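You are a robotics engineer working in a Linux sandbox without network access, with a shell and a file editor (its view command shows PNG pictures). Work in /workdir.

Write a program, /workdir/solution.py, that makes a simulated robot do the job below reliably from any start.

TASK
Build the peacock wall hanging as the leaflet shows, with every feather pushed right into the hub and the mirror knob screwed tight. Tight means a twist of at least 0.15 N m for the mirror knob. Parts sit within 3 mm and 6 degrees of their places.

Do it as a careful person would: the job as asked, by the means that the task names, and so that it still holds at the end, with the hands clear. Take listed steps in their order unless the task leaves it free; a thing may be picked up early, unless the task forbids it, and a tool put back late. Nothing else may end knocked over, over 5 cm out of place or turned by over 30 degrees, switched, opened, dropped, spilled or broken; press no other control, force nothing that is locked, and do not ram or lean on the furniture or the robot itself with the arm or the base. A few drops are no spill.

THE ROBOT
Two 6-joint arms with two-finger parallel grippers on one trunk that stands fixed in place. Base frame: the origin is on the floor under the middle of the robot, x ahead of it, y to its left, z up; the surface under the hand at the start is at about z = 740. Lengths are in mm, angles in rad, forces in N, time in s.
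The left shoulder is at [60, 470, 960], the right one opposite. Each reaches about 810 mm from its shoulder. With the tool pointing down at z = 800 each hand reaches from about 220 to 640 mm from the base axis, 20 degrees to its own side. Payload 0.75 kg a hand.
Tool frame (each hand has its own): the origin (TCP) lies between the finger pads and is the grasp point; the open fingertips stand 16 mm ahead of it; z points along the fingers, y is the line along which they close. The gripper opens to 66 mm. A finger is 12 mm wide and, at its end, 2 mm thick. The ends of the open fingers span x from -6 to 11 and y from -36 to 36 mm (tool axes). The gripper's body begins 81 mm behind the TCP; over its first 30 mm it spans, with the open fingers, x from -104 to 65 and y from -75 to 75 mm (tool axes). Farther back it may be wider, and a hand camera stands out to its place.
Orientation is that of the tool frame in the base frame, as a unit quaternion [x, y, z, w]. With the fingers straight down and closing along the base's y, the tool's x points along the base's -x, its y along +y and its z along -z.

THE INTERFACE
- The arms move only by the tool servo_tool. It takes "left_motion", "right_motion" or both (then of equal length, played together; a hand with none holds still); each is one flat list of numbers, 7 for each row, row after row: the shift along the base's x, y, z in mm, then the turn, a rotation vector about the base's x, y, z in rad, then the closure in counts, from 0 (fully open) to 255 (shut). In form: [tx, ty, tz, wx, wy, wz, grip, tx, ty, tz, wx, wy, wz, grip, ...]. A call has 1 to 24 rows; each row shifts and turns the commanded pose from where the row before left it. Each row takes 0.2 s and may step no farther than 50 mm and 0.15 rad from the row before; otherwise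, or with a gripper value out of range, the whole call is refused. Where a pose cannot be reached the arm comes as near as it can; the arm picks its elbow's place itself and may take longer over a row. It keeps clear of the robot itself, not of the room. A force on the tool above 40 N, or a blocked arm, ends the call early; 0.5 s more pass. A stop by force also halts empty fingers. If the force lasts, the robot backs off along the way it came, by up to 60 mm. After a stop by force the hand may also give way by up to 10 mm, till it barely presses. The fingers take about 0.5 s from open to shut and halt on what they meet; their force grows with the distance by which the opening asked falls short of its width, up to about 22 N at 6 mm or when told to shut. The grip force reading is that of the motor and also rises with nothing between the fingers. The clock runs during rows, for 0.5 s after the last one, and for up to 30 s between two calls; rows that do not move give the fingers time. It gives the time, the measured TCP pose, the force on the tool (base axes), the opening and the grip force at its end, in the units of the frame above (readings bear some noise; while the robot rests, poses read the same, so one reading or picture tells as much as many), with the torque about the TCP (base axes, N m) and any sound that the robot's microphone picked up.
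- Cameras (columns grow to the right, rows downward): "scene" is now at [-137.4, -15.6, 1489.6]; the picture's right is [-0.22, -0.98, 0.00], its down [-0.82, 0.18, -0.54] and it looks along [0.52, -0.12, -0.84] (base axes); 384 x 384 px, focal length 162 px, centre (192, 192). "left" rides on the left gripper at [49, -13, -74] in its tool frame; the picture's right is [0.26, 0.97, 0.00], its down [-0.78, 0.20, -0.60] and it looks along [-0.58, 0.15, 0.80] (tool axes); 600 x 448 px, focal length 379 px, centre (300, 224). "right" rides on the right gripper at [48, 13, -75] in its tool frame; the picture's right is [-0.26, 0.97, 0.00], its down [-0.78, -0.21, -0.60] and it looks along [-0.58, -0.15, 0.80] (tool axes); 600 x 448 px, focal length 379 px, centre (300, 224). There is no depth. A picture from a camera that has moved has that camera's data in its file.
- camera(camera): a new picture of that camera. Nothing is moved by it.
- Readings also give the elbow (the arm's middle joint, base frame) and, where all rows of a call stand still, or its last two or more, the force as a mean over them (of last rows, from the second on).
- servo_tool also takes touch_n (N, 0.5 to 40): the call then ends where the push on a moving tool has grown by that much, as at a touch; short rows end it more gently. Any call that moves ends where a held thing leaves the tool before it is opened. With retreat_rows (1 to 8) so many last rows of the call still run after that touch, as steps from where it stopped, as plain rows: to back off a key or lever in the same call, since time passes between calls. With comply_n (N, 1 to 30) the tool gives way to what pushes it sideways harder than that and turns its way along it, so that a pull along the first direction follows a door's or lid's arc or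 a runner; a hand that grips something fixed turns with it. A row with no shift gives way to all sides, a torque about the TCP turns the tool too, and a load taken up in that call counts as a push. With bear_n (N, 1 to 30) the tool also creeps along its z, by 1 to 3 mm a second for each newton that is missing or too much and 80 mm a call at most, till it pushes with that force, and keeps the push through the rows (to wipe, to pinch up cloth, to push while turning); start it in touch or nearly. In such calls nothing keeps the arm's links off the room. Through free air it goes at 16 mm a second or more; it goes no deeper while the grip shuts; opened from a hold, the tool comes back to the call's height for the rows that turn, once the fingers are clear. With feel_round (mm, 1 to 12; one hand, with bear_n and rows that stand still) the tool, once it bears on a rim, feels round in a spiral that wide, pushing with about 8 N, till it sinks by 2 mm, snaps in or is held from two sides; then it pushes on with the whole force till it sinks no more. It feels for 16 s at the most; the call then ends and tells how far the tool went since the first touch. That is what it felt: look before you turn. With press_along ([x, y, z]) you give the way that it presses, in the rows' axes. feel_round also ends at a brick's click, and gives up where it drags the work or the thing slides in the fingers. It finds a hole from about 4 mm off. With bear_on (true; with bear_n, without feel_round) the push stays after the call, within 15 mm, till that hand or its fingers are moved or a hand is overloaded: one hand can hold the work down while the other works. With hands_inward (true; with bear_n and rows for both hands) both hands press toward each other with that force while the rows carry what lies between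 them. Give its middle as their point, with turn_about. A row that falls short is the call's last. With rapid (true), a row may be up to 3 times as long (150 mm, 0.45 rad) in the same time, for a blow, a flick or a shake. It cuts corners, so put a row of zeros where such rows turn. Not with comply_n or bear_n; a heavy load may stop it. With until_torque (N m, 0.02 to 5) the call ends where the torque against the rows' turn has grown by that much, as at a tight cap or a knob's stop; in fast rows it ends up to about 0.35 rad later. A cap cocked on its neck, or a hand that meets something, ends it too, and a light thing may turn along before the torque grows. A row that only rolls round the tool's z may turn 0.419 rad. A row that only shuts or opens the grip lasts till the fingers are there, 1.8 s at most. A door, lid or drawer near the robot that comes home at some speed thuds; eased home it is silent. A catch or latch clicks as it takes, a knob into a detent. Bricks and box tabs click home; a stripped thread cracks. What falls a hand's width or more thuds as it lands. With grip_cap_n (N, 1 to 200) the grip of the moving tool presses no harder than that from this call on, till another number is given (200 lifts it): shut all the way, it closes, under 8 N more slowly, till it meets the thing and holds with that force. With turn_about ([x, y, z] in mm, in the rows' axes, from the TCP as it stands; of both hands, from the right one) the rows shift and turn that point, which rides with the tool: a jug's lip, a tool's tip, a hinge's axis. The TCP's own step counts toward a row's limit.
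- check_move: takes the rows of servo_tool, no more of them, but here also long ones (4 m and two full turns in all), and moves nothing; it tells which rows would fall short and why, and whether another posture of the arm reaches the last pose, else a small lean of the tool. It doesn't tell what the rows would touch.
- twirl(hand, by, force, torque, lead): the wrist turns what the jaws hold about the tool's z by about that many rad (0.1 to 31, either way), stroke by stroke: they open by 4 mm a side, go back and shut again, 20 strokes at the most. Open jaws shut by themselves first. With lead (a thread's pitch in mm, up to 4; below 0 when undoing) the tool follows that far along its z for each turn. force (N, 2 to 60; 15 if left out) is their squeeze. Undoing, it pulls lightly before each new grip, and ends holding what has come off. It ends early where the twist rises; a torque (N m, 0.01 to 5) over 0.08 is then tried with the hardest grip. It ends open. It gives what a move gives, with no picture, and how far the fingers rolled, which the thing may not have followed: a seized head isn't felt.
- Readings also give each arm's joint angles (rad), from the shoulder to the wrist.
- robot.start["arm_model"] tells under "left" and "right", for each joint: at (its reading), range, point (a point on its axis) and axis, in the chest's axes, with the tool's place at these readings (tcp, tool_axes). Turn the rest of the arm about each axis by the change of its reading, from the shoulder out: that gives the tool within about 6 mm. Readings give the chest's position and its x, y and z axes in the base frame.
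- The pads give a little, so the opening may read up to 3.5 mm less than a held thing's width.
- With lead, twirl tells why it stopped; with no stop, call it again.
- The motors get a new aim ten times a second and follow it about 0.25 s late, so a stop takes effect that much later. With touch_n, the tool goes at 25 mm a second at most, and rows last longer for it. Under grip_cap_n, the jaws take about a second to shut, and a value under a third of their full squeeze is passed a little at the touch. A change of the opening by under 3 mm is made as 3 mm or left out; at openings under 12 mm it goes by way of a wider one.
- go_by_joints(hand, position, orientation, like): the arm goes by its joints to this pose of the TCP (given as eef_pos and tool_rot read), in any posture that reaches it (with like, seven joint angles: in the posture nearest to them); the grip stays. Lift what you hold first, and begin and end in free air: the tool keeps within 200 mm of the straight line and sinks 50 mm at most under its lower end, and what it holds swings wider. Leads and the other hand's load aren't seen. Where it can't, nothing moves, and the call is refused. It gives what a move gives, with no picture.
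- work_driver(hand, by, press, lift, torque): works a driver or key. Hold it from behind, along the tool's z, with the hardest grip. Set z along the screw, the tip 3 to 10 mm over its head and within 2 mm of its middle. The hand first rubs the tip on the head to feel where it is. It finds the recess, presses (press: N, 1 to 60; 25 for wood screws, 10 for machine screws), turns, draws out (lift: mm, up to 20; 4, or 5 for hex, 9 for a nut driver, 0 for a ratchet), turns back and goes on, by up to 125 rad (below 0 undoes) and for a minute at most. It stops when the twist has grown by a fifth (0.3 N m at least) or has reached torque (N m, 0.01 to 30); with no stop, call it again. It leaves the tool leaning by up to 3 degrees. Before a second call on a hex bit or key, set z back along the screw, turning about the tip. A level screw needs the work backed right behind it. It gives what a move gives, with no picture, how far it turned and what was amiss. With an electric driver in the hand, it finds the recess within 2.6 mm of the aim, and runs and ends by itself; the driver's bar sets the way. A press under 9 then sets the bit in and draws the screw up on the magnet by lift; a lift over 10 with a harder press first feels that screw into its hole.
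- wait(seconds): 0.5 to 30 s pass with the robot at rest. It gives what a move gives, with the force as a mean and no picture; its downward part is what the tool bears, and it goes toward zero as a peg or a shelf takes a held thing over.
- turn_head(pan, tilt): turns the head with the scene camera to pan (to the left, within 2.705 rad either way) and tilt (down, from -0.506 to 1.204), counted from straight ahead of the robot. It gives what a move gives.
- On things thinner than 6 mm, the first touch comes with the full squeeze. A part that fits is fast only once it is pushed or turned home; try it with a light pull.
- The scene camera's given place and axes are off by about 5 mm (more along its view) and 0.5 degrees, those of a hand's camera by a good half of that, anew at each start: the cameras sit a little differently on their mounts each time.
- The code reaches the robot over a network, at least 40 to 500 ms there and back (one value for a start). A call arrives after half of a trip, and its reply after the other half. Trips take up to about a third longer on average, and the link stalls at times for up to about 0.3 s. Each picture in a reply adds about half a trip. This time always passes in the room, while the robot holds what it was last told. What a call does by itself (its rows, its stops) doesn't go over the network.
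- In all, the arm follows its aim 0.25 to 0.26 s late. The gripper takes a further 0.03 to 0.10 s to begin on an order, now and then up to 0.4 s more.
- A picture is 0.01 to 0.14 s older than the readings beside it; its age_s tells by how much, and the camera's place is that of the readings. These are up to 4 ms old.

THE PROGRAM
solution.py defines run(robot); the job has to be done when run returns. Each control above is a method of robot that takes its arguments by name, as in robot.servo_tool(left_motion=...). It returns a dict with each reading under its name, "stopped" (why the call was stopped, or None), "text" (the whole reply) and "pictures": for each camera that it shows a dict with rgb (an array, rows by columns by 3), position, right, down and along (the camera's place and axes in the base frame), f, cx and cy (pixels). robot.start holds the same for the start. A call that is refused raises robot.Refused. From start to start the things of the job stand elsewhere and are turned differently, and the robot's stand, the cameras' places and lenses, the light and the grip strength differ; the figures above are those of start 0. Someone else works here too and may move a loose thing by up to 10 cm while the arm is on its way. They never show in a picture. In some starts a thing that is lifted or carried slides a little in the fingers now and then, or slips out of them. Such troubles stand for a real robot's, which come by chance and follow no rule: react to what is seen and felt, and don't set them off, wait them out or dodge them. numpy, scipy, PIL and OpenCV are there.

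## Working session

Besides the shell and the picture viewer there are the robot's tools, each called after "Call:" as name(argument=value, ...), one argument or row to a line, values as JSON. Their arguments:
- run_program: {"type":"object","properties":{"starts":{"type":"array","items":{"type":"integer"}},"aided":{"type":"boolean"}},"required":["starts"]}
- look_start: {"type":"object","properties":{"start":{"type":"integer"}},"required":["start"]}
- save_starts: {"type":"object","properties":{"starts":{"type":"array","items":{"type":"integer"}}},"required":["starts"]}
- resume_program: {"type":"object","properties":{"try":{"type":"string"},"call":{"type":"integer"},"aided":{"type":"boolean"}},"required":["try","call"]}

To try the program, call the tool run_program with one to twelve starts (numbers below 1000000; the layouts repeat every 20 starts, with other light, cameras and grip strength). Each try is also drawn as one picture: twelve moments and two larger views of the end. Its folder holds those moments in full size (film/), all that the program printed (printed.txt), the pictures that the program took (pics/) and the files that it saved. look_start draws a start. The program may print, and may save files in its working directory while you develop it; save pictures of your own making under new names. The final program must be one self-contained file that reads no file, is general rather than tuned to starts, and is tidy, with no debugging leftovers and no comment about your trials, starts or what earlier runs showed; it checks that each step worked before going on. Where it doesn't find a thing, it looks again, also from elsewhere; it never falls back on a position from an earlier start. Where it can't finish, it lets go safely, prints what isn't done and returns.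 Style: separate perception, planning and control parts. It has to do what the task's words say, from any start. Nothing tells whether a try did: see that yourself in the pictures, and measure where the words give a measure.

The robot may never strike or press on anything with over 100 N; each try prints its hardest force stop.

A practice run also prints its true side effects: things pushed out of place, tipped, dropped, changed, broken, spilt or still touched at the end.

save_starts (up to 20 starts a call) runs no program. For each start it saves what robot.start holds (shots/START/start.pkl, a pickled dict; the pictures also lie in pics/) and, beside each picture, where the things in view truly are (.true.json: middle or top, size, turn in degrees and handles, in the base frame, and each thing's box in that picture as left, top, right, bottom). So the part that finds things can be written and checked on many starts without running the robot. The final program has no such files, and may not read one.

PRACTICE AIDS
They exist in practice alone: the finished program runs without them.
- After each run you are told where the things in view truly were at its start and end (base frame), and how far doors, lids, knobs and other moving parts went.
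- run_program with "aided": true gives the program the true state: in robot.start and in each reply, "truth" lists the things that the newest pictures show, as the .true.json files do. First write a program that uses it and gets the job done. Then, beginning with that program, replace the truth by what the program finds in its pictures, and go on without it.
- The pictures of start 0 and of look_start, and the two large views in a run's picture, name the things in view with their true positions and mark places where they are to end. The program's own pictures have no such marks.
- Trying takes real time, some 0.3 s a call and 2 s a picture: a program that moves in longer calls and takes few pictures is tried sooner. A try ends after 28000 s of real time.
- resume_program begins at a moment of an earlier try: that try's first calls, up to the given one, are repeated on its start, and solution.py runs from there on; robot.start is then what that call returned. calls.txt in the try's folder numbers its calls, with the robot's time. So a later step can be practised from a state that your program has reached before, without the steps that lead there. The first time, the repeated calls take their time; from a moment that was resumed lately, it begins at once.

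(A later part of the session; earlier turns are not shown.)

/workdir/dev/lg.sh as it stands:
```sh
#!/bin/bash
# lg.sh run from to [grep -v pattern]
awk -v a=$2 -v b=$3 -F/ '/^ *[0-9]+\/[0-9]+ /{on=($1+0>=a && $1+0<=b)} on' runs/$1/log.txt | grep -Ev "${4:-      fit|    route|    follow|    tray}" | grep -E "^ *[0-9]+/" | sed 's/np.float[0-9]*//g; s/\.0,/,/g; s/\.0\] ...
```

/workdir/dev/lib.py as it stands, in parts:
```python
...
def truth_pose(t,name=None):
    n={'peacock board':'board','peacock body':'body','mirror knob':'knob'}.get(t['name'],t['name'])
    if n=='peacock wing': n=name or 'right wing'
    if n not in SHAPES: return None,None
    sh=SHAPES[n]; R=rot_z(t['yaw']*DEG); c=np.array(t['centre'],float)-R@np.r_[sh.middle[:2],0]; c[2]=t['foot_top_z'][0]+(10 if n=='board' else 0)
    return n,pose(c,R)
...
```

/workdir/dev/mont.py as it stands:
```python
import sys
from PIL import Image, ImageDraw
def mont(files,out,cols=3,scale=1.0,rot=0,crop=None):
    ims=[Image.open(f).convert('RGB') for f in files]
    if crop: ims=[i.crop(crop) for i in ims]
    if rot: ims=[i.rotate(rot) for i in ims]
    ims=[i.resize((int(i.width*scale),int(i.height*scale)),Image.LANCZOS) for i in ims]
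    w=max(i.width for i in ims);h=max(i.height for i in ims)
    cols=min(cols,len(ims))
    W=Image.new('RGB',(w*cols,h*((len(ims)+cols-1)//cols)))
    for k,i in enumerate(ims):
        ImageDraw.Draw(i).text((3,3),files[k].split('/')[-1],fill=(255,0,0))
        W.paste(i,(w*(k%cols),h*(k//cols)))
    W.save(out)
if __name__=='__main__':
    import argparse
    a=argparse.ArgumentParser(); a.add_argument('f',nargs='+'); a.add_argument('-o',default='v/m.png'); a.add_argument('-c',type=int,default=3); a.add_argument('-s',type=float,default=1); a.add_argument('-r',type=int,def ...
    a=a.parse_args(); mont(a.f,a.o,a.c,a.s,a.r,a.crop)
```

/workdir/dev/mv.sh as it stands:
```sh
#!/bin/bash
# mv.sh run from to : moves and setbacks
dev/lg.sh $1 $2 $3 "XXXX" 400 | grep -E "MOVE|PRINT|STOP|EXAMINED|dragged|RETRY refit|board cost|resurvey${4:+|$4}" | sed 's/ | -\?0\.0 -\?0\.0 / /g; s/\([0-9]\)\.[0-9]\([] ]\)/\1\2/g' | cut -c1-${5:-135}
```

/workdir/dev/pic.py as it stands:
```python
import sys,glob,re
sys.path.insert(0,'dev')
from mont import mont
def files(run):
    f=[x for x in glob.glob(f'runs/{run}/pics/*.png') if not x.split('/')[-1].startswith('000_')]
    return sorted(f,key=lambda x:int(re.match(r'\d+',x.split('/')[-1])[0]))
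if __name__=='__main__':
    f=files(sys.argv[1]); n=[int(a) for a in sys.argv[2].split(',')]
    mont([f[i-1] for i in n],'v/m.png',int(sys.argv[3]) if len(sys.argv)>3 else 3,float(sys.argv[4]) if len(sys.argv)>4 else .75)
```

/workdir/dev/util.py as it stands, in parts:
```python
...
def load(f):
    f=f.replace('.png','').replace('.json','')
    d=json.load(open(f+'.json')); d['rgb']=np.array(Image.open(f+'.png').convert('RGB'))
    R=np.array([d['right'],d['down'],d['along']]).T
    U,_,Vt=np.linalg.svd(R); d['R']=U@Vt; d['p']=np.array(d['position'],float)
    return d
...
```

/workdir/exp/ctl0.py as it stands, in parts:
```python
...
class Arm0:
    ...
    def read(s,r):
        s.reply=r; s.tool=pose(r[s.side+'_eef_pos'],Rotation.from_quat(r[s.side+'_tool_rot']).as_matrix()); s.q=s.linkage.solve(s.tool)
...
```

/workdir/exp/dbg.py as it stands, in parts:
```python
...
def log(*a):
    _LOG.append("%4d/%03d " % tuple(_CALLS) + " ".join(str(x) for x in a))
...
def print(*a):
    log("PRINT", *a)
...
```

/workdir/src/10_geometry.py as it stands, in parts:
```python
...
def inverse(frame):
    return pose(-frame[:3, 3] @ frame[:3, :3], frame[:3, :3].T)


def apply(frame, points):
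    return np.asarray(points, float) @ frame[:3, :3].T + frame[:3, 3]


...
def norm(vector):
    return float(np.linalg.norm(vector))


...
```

View /workdir/v/m.png

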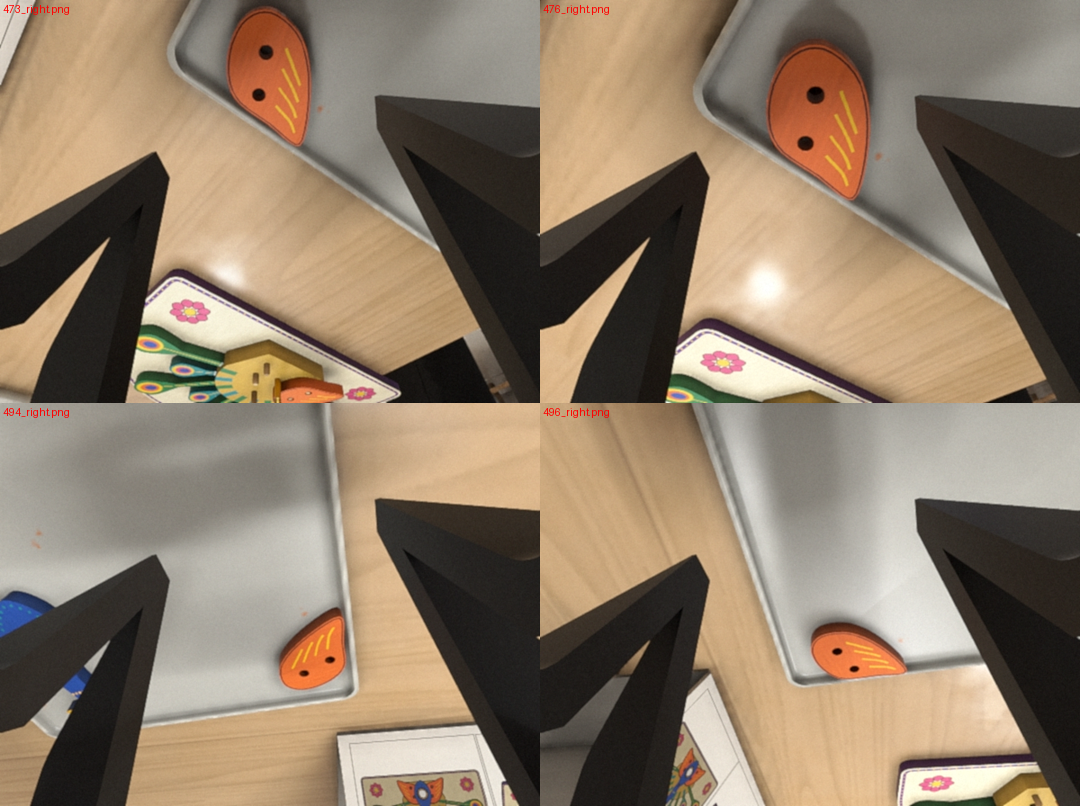

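```bash
cd /workdir && cat > dev/t_tray.py <<'EOF'
exec(open('dev/rp.py').read())
for run in sys.argv[1:]:
    run=run.split('/')[-1]
    T,S=pickle.load(open(f'runs/{run}/truth.pkl','rb')); L=open(f'runs/{run}/log.txt').read().split('\n')
    sv=[l for l in L if ' survey' in l][-1]; nums=lambda s: list(map(float,re.findall(r'-?\d+\.?\d*',s)))
    n0=min(k for k in T if T[k] and any('board' in t['name'] for t in T[k]) and sum('tray' in t['name'] for t in T[k])==2)
    tr={t['name']:t for t in T[n0]}
    ks=sorted(S); out=[]
    for name,i in (('long feather tray',0),('peacock piece tray',1)):
        c=np.array(tr[name]['centre'][:2]); e=[]
        first=[k for k in ks if S[k]['trays']]
        for k in (first[0],)+tuple(k for k in (14,40,100) if k in S):
            e.append((np.array(S[k]['trays'][i])[:2,3]-c).round().astype(int).tolist())
        out.append(e)
    b=nums(sv.split('survey')[1])[1:3]
    print(run,'board',(np.array(b)-tr['peacock board']['centre'][:2]).round().astype(int).tolist(),'L',*out[0],'R',*out[1])
EOF
python3 dev/t_tray.py runs/033_* runs/036_*; grep " tray " runs/036_start39/log.txt | head -12 | cut -c1-80; grep " survey" runs/036_start39/log.txt; sed -n '/^class TableMap/,/^class Belief/p' src/30_perception.py; sed -n '/def fit_lying/,/def follow/p' src/30_perception.py
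```

```text
033_start0 board [2, 1] L [2, -1] [9, 4] [7, 1] [7, -1] R [5, 0] [7, 1] [8, -1] [5, -6]
033_start11 board [8, 1] L [6, 7] [-10, 12] [-6, 19] [-15, 2] R [-5, 0] [-6, 3] [-7, 3] [-10, 2]
033_start15 board [-11, -7] L [-12, -7] [-2, 6] [-2, 6] [-3, 5] R [-13, -5] [2, 4] [2, 4] [4, 2]
033_start17 board [4, -8] L [1, -9] [10, 6] [10, 6] [5, -1] R [1, -12] [1, -4] [0, -3] [-1, -4]
033_start19 board [-6, 1] L [-13, -3] [4, 13] [4, 13] [3, 18] R [-10, 4] [2, 2] [4, 4] [2, 2]
033_start2 board [8, 4] L [6, 7] [-3, 1] [-3, 1] [-3, 4] R [3, 4] [5, 5] [4, 3] [4, 3]
033_start4 board [12, -3] L [9, 9] [1, 2] [4, 1] [0, 0] R [11, -7] [1, -2] [0, -1] [-2, -6]
033_start5 board [5, -2] L [3, -6] [3, 3] [2, 10] [3, 0] R [1, -4] [0, -2] [0, -5] [-2, -5]
033_start7 board [3, -1] L [-6, 0] [5, 1] [5, 1] [-2, -1] R [3, -4] [-1, -6] [-3, -5] [-2, -7]
033_start8 board [8, -1] L [7, 8] [11, -11] [11, -11] [10, -10] R [-4, -4] [4, -8] [1, -9] [2, -9]
036_start21 board [-12, -5] L [-16, -4] [0, -7] [0, -7] [2, 1] R [-18, -3] [7, -1] [5, -1] [5, 0]
036_start23 board [-1, -7] L [-4, -5] [0, 2] [0, 2] [-3, 4] R [-5, -5] [1, 1] [0, 2] [-1, 1]
036_start26 board [8, -4] L [6, 0] [4, 2] [2, -2] [1, -2] R [11, -3] [-1, -4] [-1, -4] [0, -1]
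036_start29 board [-12, -4] L [-21, -15] [-21, -15] [-21, -15] [-3, -1] R [-12, 2] [1, -3] [4, -11] [0, -1]
036_start30 board [19, -1] L [10, 4] [5, 5] [5, 5] [0, 0] R [16, -8] [0, -3] [0, -3] [-1, -4]
036_start32 board [20, 1] L [15, 3] [8, 9] [8, 9] [3, 3] R [12, -5] [3, 0] [2, -1] [1, -4]
036_start33 board [11, 2] L [16, 4] [-6, 6] [-6, 6] [-8, 3] R [7, -2] [-4, 2] [-4, 3] [-4, 3]
036_start34 board [11, -8] L [8, -7] [-3, -9] [-3, -9] [-2, 1] R [8, -12] [8, -12] [8, -12] [-1, -2]
036_start36 board [16, 9] L [15, 13] [0, 10] [0, 10] [0, 10] R [10, 4] [2, 4] [2, 4] [1, 5]
036_start38 board [13, -2] L [13, 5] [5, 3] [5, 3] [6, 2] R [11, -7] [6, 1] [3, 1] [4, -2]
036_start39 board [39, -4] L [37, 2] [37, 2] [37, 2] [37, 2] R [30, -16] [30, -16] [30, -16] [30, -16]
  16/007     tray 87 193 [520.0 320.0 740.0 | 0.0 0.0 4.0]
  18/008     tray 0 89 [520.0 320.0 740.0 | 0.0 0.0 4.0]
  27/012     tray 111 196 [515.0 -375.0 740.0 | 0.0 0.0 2.0]
  29/013     tray 0 88 [515.0 -375.0 740.0 | 0.0 0.0 2.0]
  53/020     tray 2 36 [515.0 -375.0 740.0 | 0.0 0.0 2.0]
  78/028     tray 7 43 [515.0 -375.0 740.0 | 0.0 0.0 2.0]
 103/036     tray 6 32 [515.0 -375.0 740.0 | 0.0 0.0 2.0]
 129/044     tray 0 90 [515.0 -375.0 740.0 | 0.0 0.0 2.0]
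 146/048     tray 0 45 [515.0 -375.0 740.0 | 0.0 0.0 2.0]
 175/058     tray 26 52 [520.0 320.0 740.0 | 0.0 0.0 4.0]
 199/066     tray 26 49 [520.0 320.0 740.0 | 0.0 0.0 4.0]
 225/074     tray 30 57 [520.0 320.0 740.0 | 0.0 0.0 4.0]
   8/003 survey 0.7147724628448486 535.0 -20.0 355.0 [(np.float32(0.834978), '[520.0 320.0 740.0 | 0.0 0.0 4.0]'), (np.float32(0.78750664), '[515.0 -375.0 740.0 | 0.0 0.0 2.0]'), (np.float32(0.87406886), '[730.0 -35.0 740.0 | 0.0 0.0 -2.0]')] 255.0
class TableMap:
    """Where the scene camera sees the table's bare wood."""

    def __init__(self, view, tint_of_wood):
        unlike = np.linalg.norm(view.layers[1:3] - tint_of_wood[:, None, None], axis=0)
        self.view, self.wood = view, np.float32(np.clip(1.5 - unlike / 0.12, 0, 1))
        ticks = np.arange(len(self.wood)) * view.cell
        self.x, self.y = np.meshgrid(ticks + view.corner[0], ticks + view.corner[1])

    @staticmethod
    def overview(picture):
        return TopView(picture, picture.read_pose, (480, 0, TABLE_Z + 8), 680, 5.0)

    @staticmethod
    def tint_round(view, board_middle):
        columns, rows = ((ellipse(board_middle, 185, count=90) - view.corner) / view.cell).astype(int).T
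        ring = view.layers[1:3, rows, columns]
        return np.median(ring[:, ring[1] > 0.8 * np.median(ring[1])], 1)

    def find_box(self, back, half, allowed, turn=40):
        """The best place of a box that hides the wood from -back to back along x, or from 0 on, as (score, place)."""
        ticks = np.arange(-50, 51) * self.view.cell
        grid, best = np.stack(np.meshgrid(ticks, ticks), -1), (-1.0, None)
        for yaw in np.arange(-turn, turn + 1, 2) * DEG:
            x, y = np.moveaxis(grid @ rot_z(yaw)[:2, :2], -1, 0)
            outside = np.maximum(np.abs(x) - back if back else -x, np.abs(y) - half)
            kernel = outside * np.exp(-0.5 * (outside / 10) ** 2) * (back > 0 or x < 40)
            kernel = np.where(kernel > 0, kernel / kernel[kernel > 0].sum(), -kernel / kernel[kernel < 0].sum())
            scores = cv2.filter2D(self.wood, -1, np.float32(kernel)) * allowed
            peak = np.unravel_index(scores.argmax(), scores.shape)
            if scores[peak] > best[0]:
                best = scores[peak], flat(self.x[peak], self.y[peak], TABLE_Z, yaw)
        return best

    def front(self):
        """The x from which on the table is sure to be there."""
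        share = np.where(np.abs(self.y) < 500, self.wood, 0).sum(0) * self.view.cell / 1000
        return self.x[0, np.argmax(share > 0.3)]


class Belief:
    def fit_lying(self, picture, shape, place, spread):
        """Fits a shape that lies flat within about spread of a place."""
        slots, slopes = self.belief.slots[picture.arm], picture.arm.linkage.jacobian(picture.joints)[3:5]
        tilt = np.sqrt(np.trace(slopes @ self.belief.cover[np.ix_(slots, slots)] @ slopes.T)) + 0.005
        guess = inverse(self.camera(picture)) @ place
        reach = np.clip(spread * picture.f / max(apply(guess, shape.middle)[2], 50), 5, 24)
        return Fit(picture, shape, guess, (spread, spread, 5, tilt, tilt, 0.1), np.geomspace(reach, 2.5, 5))

    def find(self, picture, shapes, centre, half_size):
        """Fits of shapes in a square round a point at the height of their tops."""
        camera, large = self.camera(picture), shapes[0].name == "board"
        view = TopView(picture, camera, np.add(centre, UP * 10 * large), half_size, 3.0 if large else 2.0)
        fits = []
        for shape in shapes:
            for score, x, y, yaw in view.search(shape, 3 if large else 6, (5 if large else 8) * DEG):
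                if score > 0.25:
                    place = flat(x, y, centre[2], yaw) @ pose(-shape.middle)
                    fits.append(self.fit_lying(picture, shape, place, 9 if large else 5))
                    fits[-1].score = score
        return fits

    def learn(self, picture, thing, fit, calibrate=True):
        """Takes in where a thing was seen; if that is far from where it lay, it has been moved."""
        def predict(values):
            return inverse(self.camera(picture, values[4:] if calibrate else None)) @ flat(*values[:4])

        keys = (thing, picture.arm, "jitter") if calibrate else (thing,)
        if not self.belief.update(keys, predict, fit, gate=22):
            seen = self.camera(picture) @ fit.frame
            thing.put(flat(*seen[:2, 3], thing.place[2, 3], yaw_of(seen)), (30, 30, 1, 0.3))
            self.belief.update(keys, predict, fit)
        for arm in self.arms:
            arm.offsets = self.belief[arm]

    def follow(self, picture, thing, roam=0):
```

```bash
cd /workdir && dev/mv.sh 036_start30 0 1000 | cut -c1-120 | grep -n -i "wing" | head -30; c=$(grep "MOVE.*wing" runs/036_start30/log.txt | head -1 | cut -d/ -f1); dev/lg.sh 036_start30 $c $((c+75)) 'roll|route|carry|follow|check| fit |tray|observe' 140 | head -80
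```

```text
26: 356/117 MOVE right left wing [458 -317 744 -73] w40 lean(-12 -16) cost 1 seat 10 
27: 450/136 PRINT Setback: the left wing does not go in
28: 462/138 MOVE right left wing [514 -61 740 -149] w42 lean(-16 -11) cost 2 seat 10 
29: 487/146 MOVE right right wing [490 -266 744 22] w40 lean(12 -16) cost 3 seat 9 
30: 580/165 PRINT Setback: the right wing does not go in
31: 591/167 MOVE right right wing [413 -136 740 59] w40 lean(6 -8) cost 0 seat 9 
 356/117 review 5 longF [-0.4 0.2 -0.0 | 0.0 -0.0 0.1] error 0.4
 356/117 MOVE right left wing [458.4 -317.0 744.9 | 0.0 0.0 -73.1] w40 lean(-12 -16) cost 1.8 seat 10 
 363/119 down [0.1 -1.3 -0.4 | -0.2 0.1 -0.1] 58
 364/119 grip 38.8 40
 366/120 in hand 88 100 [0.3 -2.2 0.2 | -1.6 0.2 0.6] 38.8
 370/121 in hand 55 99 [-0.2 0.0 0.1 | -0.9 0.3 -0.2] 38.8
 370/121 sight [0.7 1.8 40.0 | 0.8 1.0 -0.3] board moved [0.0 0.3 0.0 | 0.0 0.0 0.1]
 372/122 in hand 53 99 [0.1 -0.0 -0.9 | -0.3 -0.8 0] 38.8
 372/122 sight [2.4 0.6 12.0 | 0.9 -0.3 -0] board moved [-0.2 0.2 -0.0 | 0.0 0.0 -0.2]
 374/123 in hand 61 100 [-0.0 0.2 0.9 | 0.5 -0.8 -0.3] 38.9
 374/123 sight [0.3 -3.0 10.4 | -0.1 -0.4 0.6] board moved [0.2 0.4 -0.0 | 0.0 0.0 0.1]
 375/123 feel 1.3 [-0.1 -1.2 9.7 | -0.8 0.3 -0.1]
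 376/123 feel 1.6 [-0.2 -1.4 9.8 | -0.4 0.2 -0.2]
 377/123 feel 2.0 [0.0 -1.0 9.7 | -0.8 0.3 -0.1]
 378/123 feel 2.3 [0.0 -1.4 9.7 | -0.4 0.4 -0]
 379/123 feel 2.7 [1.4 0.2 10.2 | -0.9 -0.0 0.2]
 380/123 feel 3.0 [-0.5 -1.9 10.0 | -0.4 0.3 -0.1]
 381/123 feel 3.4 [2.2 1.2 9.8 | -0.8 0.1 0.3]
 382/123 feel 3.7 [-0.2 -2.6 10.0 | -0.3 0.4 -0.1]
 383/123 feel 4.1 [2.1 1.3 10.1 | -0.8 0.2 0.5]
 384/123 feel 4.4 [-0.1 -1.2 10.1 | 0.0 0.3 -0.2]
 385/123 feel 4.8 [2.5 2.2 10.4 | -0.8 0.1 0.6]
 386/124 in hand 54 100 [0.0 0.1 -0.7 | 0.1 -1.1 -0.1] 39.0
 386/124 sight [2.4 0.9 10.4 | 0.2 -0.7 -0] board moved [-0.9 -1.6 0.0 | 0.0 0.0 0.8]
 386/124 RETRY enter left wing
 388/125 in hand 64 99 [0.1 0.0 -0.5 | -0.1 -0.5 -0.1] 39.0
 388/125 sight [-1.7 -1.1 17.2 | 0.6 0.1 0.3] board moved [0.3 -1.2 -0.0 | 0.0 0.0 -0.4]
 390/126 in hand 61 99 [-0.1 -0.1 0.5 | 0.3 0.7 0.2] 39.0
 390/126 sight [-3.6 -0.4 10.2 | -1.4 0.5 -0.4] board moved [-0.3 0.3 -0.0 | 0.0 0.0 0]
 391/126 feel 1.3 [-3.5 -0.6 9.9 | -0.8 0.4 -0.2]
 392/126 feel 1.6 [-2.9 -1.9 9.6 | -0.3 0.7 -0]
 393/126 feel 2.0 [-2.3 -1.8 9.5 | -0.6 0.3 -0.1]
 394/126 feel 2.3 [-1.7 -2.0 10.0 | -0.4 0.4 -0.1]
 395/126 feel 2.7 [-0.4 -0.4 9.7 | -0.6 0.0 -0.2]
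 396/126 feel 3.0 [-1.3 -1.6 10.0 | -0.0 0.6 -0.1]
 397/126 feel 3.4 [1.3 0.2 9.5 | -0.6 0.4 0.1]
 398/126 feel 3.7 [-0.1 -4.0 9.7 | -0.4 0.6 -0.4]
 399/126 feel 4.1 [1.4 -0.2 10.0 | -0.5 0.3 0.3]
 400/126 feel 4.4 [0.9 -4.2 10.2 | -0.6 0.7 -0.1]
 401/126 feel 4.8 [2.2 1.5 10.1 | -0.3 0.1 0.5]
 402/127 in hand 57 99 [0.0 -0.0 -0.3 | 0.1 -0.7 -0] 39.0
 402/127 sight [1.8 0.3 10.0 | 0.2 -0.4 -0.2] board moved [-1.0 -1.2 0.0 | 0.0 0.0 0.8]
 402/127 RETRY enter left wing
 404/128 in hand 64 99 [0.2 0.0 -1.2 | -0.1 -1.2 -0.1] 39.0
 404/128 sight [-0.3 0.9 16.3 | 1.6 -0.4 0.3] board moved [1.1 -1.6 -0.0 | 0.0 0.0 -0.4]
 406/129 in hand 63 98 [0.1 0.1 -0.5 | -0.2 -0.8 -0.2] 39.0
 406/129 sight [-1.1 -0.8 12.3 | 0.0 0.2 0.4] board moved [-0.1 0.2 -0.0 | 0.0 0.0 -0.3]
 407/129 feel 1.3 [-1.4 -2.1 10.6 | -0.7 0.5 -0.1]
 408/129 feel 1.6 [-1.3 -2.6 10.2 | -0.4 0.7 -0.1]
 409/129 feel 2.0 [0.7 -1.9 10.3 | -1.0 0.3 -0]
 410/129 feel 2.3 [-0.1 -3.3 10.2 | -0.4 0.6 -0.1]
 411/129 feel 2.7 [2.4 0.1 10.2 | -0.4 0.1 0.1]
 412/129 feel 3.0 [1.2 -3.0 10.8 | -0.5 0.5 -0]
 413/129 feel 3.4 [2.3 0.3 10.1 | -0.7 0.3 0.4]
 414/129 feel 3.7 [0.9 -2.5 10.1 | -0.7 0.6 -0]
 415/129 feel 4.1 [3.0 1.0 10.6 | -0.8 0.2 0.5]
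 416/129 feel 4.4 [0.6 -3.0 10.3 | -0.4 0.7 -0.1]
 417/129 feel 4.8 [3.0 2.2 10.5 | -0.5 0.2 0.4]
 418/130 in hand 57 98 [-0.1 -0.0 -0.8 | -0.3 -1.2 -0.2] 39.0
 418/130 sight [2.3 0.8 10.9 | 0.7 -0.3 -0.5] board moved [-1.6 -1.4 0.0 | 0.0 0.0 0.9]
 418/130 RETRY enter left wing
 420/131 in hand 65 98 [0.2 0.0 -0.4 | 0.4 -0.9 0.1] 39.0
 420/131 sight [0.6 0.6 14.7 | 0.7 -0.7 0.2] board moved [-0.1 0.0 0.0 | 0.0 0.0 -0.1]
 422/132 in hand 59 99 [0.1 -0.0 -0.4 | -0.1 -0.4 0] 39.0
 422/132 sight [2.3 -0.1 10.8 | -0.6 0.2 0.3] board moved [-0.1 0.3 0.0 | 0.0 0.0 -0.1]
 423/132 feel 1.3 [0.0 -2.0 10.6 | -0.5 0.4 0.3]
 424/132 feel 1.6 [-0.8 -2.7 10.1 | -0.3 0.5 0]
 425/132 feel 2.0 [-0.7 -2.0 9.6 | -0.7 0.4 0.2]
 426/132 feel 2.3 [-0.1 -2.7 9.7 | -0.2 0.5 0]
 427/132 feel 2.7 [0.2 -1.6 10.1 | -0.8 0.1 0.2]
 428/132 feel 3.0 [-2.3 -4.1 9.7 | -0.5 0.7 0]
 429/132 feel 3.4 [0.5 -1.2 10.0 | -0.9 0.1 0.1]
 430/132 feel 3.7 [-2.0 -4.9 9.8 | -0.6 0.4 -0]
 431/132 feel 4.1 [0.5 -1.2 10.1 | -0.7 0.1 0.4]
```

```bash
cd /workdir && python3 - <<'EOF'
exec(open('dev/rp.py').read())
T,S=pickle.load(open('/workdir/runs/036_start30/truth.pkl','rb'))
def rel(n):
    b=[t for t in T[n] if 'board' in t['name']][0]; Bp=truth_pose(b)[1]
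    out=[]
    for t in T[n]:
        if 'wing' in t['name']:
            c=apply(inverse(Bp),np.array(t['centre'],float))
            if norm(c[:2])<80: out.append((c.round(1).tolist(),round((t['yaw']-b['yaw']+180)%360-180),t['tilt']))
    return out
for n in list(range(121,146))+list(range(150,176)):
    try: print(n,rel(n))
    except Exception as e: print(n,e)
EOF
python3 dev/pic.py 036_start30 120,123,124,127 2 0.9
```

```text
121 [([-31.0, -15.4, 59.0], 0, 1)]
122 [([-29.4, -17.0, 29.0], 0, 2)]
123 [([-30.3, -20.4, 29.0], 1, 3)]
124 [([-27.5, -16.3, 29.0], 1, 3)]
125 [([-32.3, -17.9, 36.0], 1, 2)]
126 [([-33.9, -16.4, 30.0], 0, 2)]
127 [([-30.5, -16.4, 29.0], 0, 2)]
128 [([-30.7, -16.3, 35.0], 1, 2)]
129 [([-31.3, -17.6, 31.0], 1, 2)]
130 [([-28.6, -15.8, 29.0], 0, 3)]
131 [([-30.5, -16.4, 33.0], 1, 2)]
132 [([-28.3, -16.8, 30.0], 1, 3)]
133 [([-29.9, -18.3, 29.0], 1, 3)]
134 [([-30.2, -17.4, 33.0], 1, 2)]
135 [([-29.2, -17.1, 30.0], 1, 3)]
136 [([-29.9, -18.3, 29.0], 1, 3)]
137 [([-31.2, -17.7, 55.0], 1, 2)]
138 []
139 []
140 []
141 []
142 [([-30.2, -14.2, 60.0], -9, 1)]
143 [([-32.1, -18.0, 31.0], 0, 2)]
144 [([-31.5, -16.7, 21.0], 0, 2)]
145 [([-31.5, -16.7, 20.0], -1, 1)]
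150 [([-31.5, -16.7, 20.0], -1, 0), ([30.2, -15.6, 62.0], 4, 2)]
151 [([-31.5, -16.7, 20.0], -1, 0), ([30.5, -16.6, 34.0], 0, 1)]
152 [([-31.5, -16.7, 20.0], -1, 0), ([33.7, -19.8, 29.0], 0, 1)]
153 [([-31.5, -16.7, 20.0], -1, 0), ([34.0, -17.6, 31.0], 0, 1)]
154 [([-31.5, -16.7, 20.0], -1, 0), ([30.8, -17.5, 33.0], 0, 1)]
155 [([-31.5, -16.7, 20.0], -1, 0), ([32.1, -21.3, 29.0], 0, 1)]
156 [([-30.8, -15.5, 20.0], -1, 0), ([36.8, -16.6, 30.0], 1, 1)]
157 [([-30.8, -15.5, 20.0], -1, 0), ([33.0, -17.9, 32.0], -1, 0)]
158 [([-30.8, -15.5, 20.0], -1, 0), ([33.0, -21.0, 30.0], 0, 2)]
159 [([-31.5, -16.7, 20.0], 0, 0), ([31.1, -21.6, 29.0], 0, 2)]
160 [([-31.5, -16.7, 20.0], 0, 0), ([32.7, -16.9, 34.0], 0, 1)]
161 [([-31.5, -16.7, 20.0], 0, 0), ([31.8, -20.4, 32.0], 0, 2)]
162 [([-31.2, -17.7, 20.0], 0, 0), ([28.6, -20.4, 29.0], 0, 1)]
163 [([-31.6, -15.9, 20.0], -1, 0), ([27.8, -18.6, 31.0], -1, 0)]
164 [([-31.6, -15.9, 20.0], -1, 0), ([27.8, -18.6, 29.0], -1, 1)]
165 [([-31.3, -16.8, 20.0], 0, 0), ([28.7, -21.5, 29.0], 0, 1)]
166 [([-31.3, -16.8, 20.0], 0, 0), ([29.0, -22.5, 57.0], 0, 0)]
167 [([-31.3, -16.8, 20.0], 0, 0)]
168 [([-31.3, -16.8, 20.0], 0, 0)]
169 [([-31.3, -16.8, 20.0], 0, 0)]
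170 [([-31.3, -16.8, 20.0], 0, 0)]
171 [([-31.3, -16.8, 20.0], 0, 0), ([31.4, -16.5, 62.0], 0, 1)]
172 [([-31.3, -16.8, 20.0], 0, 0), ([31.4, -16.5, 34.0], 0, 1)]
173 [([-31.3, -16.8, 20.0], 0, 0), ([31.4, -16.5, 28.0], 0, 1)]
174 [([-31.0, -17.8, 20.0], 0, 0), ([31.6, -17.5, 22.0], 0, 1)]
175 [([-31.0, -17.8, 20.0], 0, 0), ([31.6, -17.5, 20.0], 0, 1)]
```

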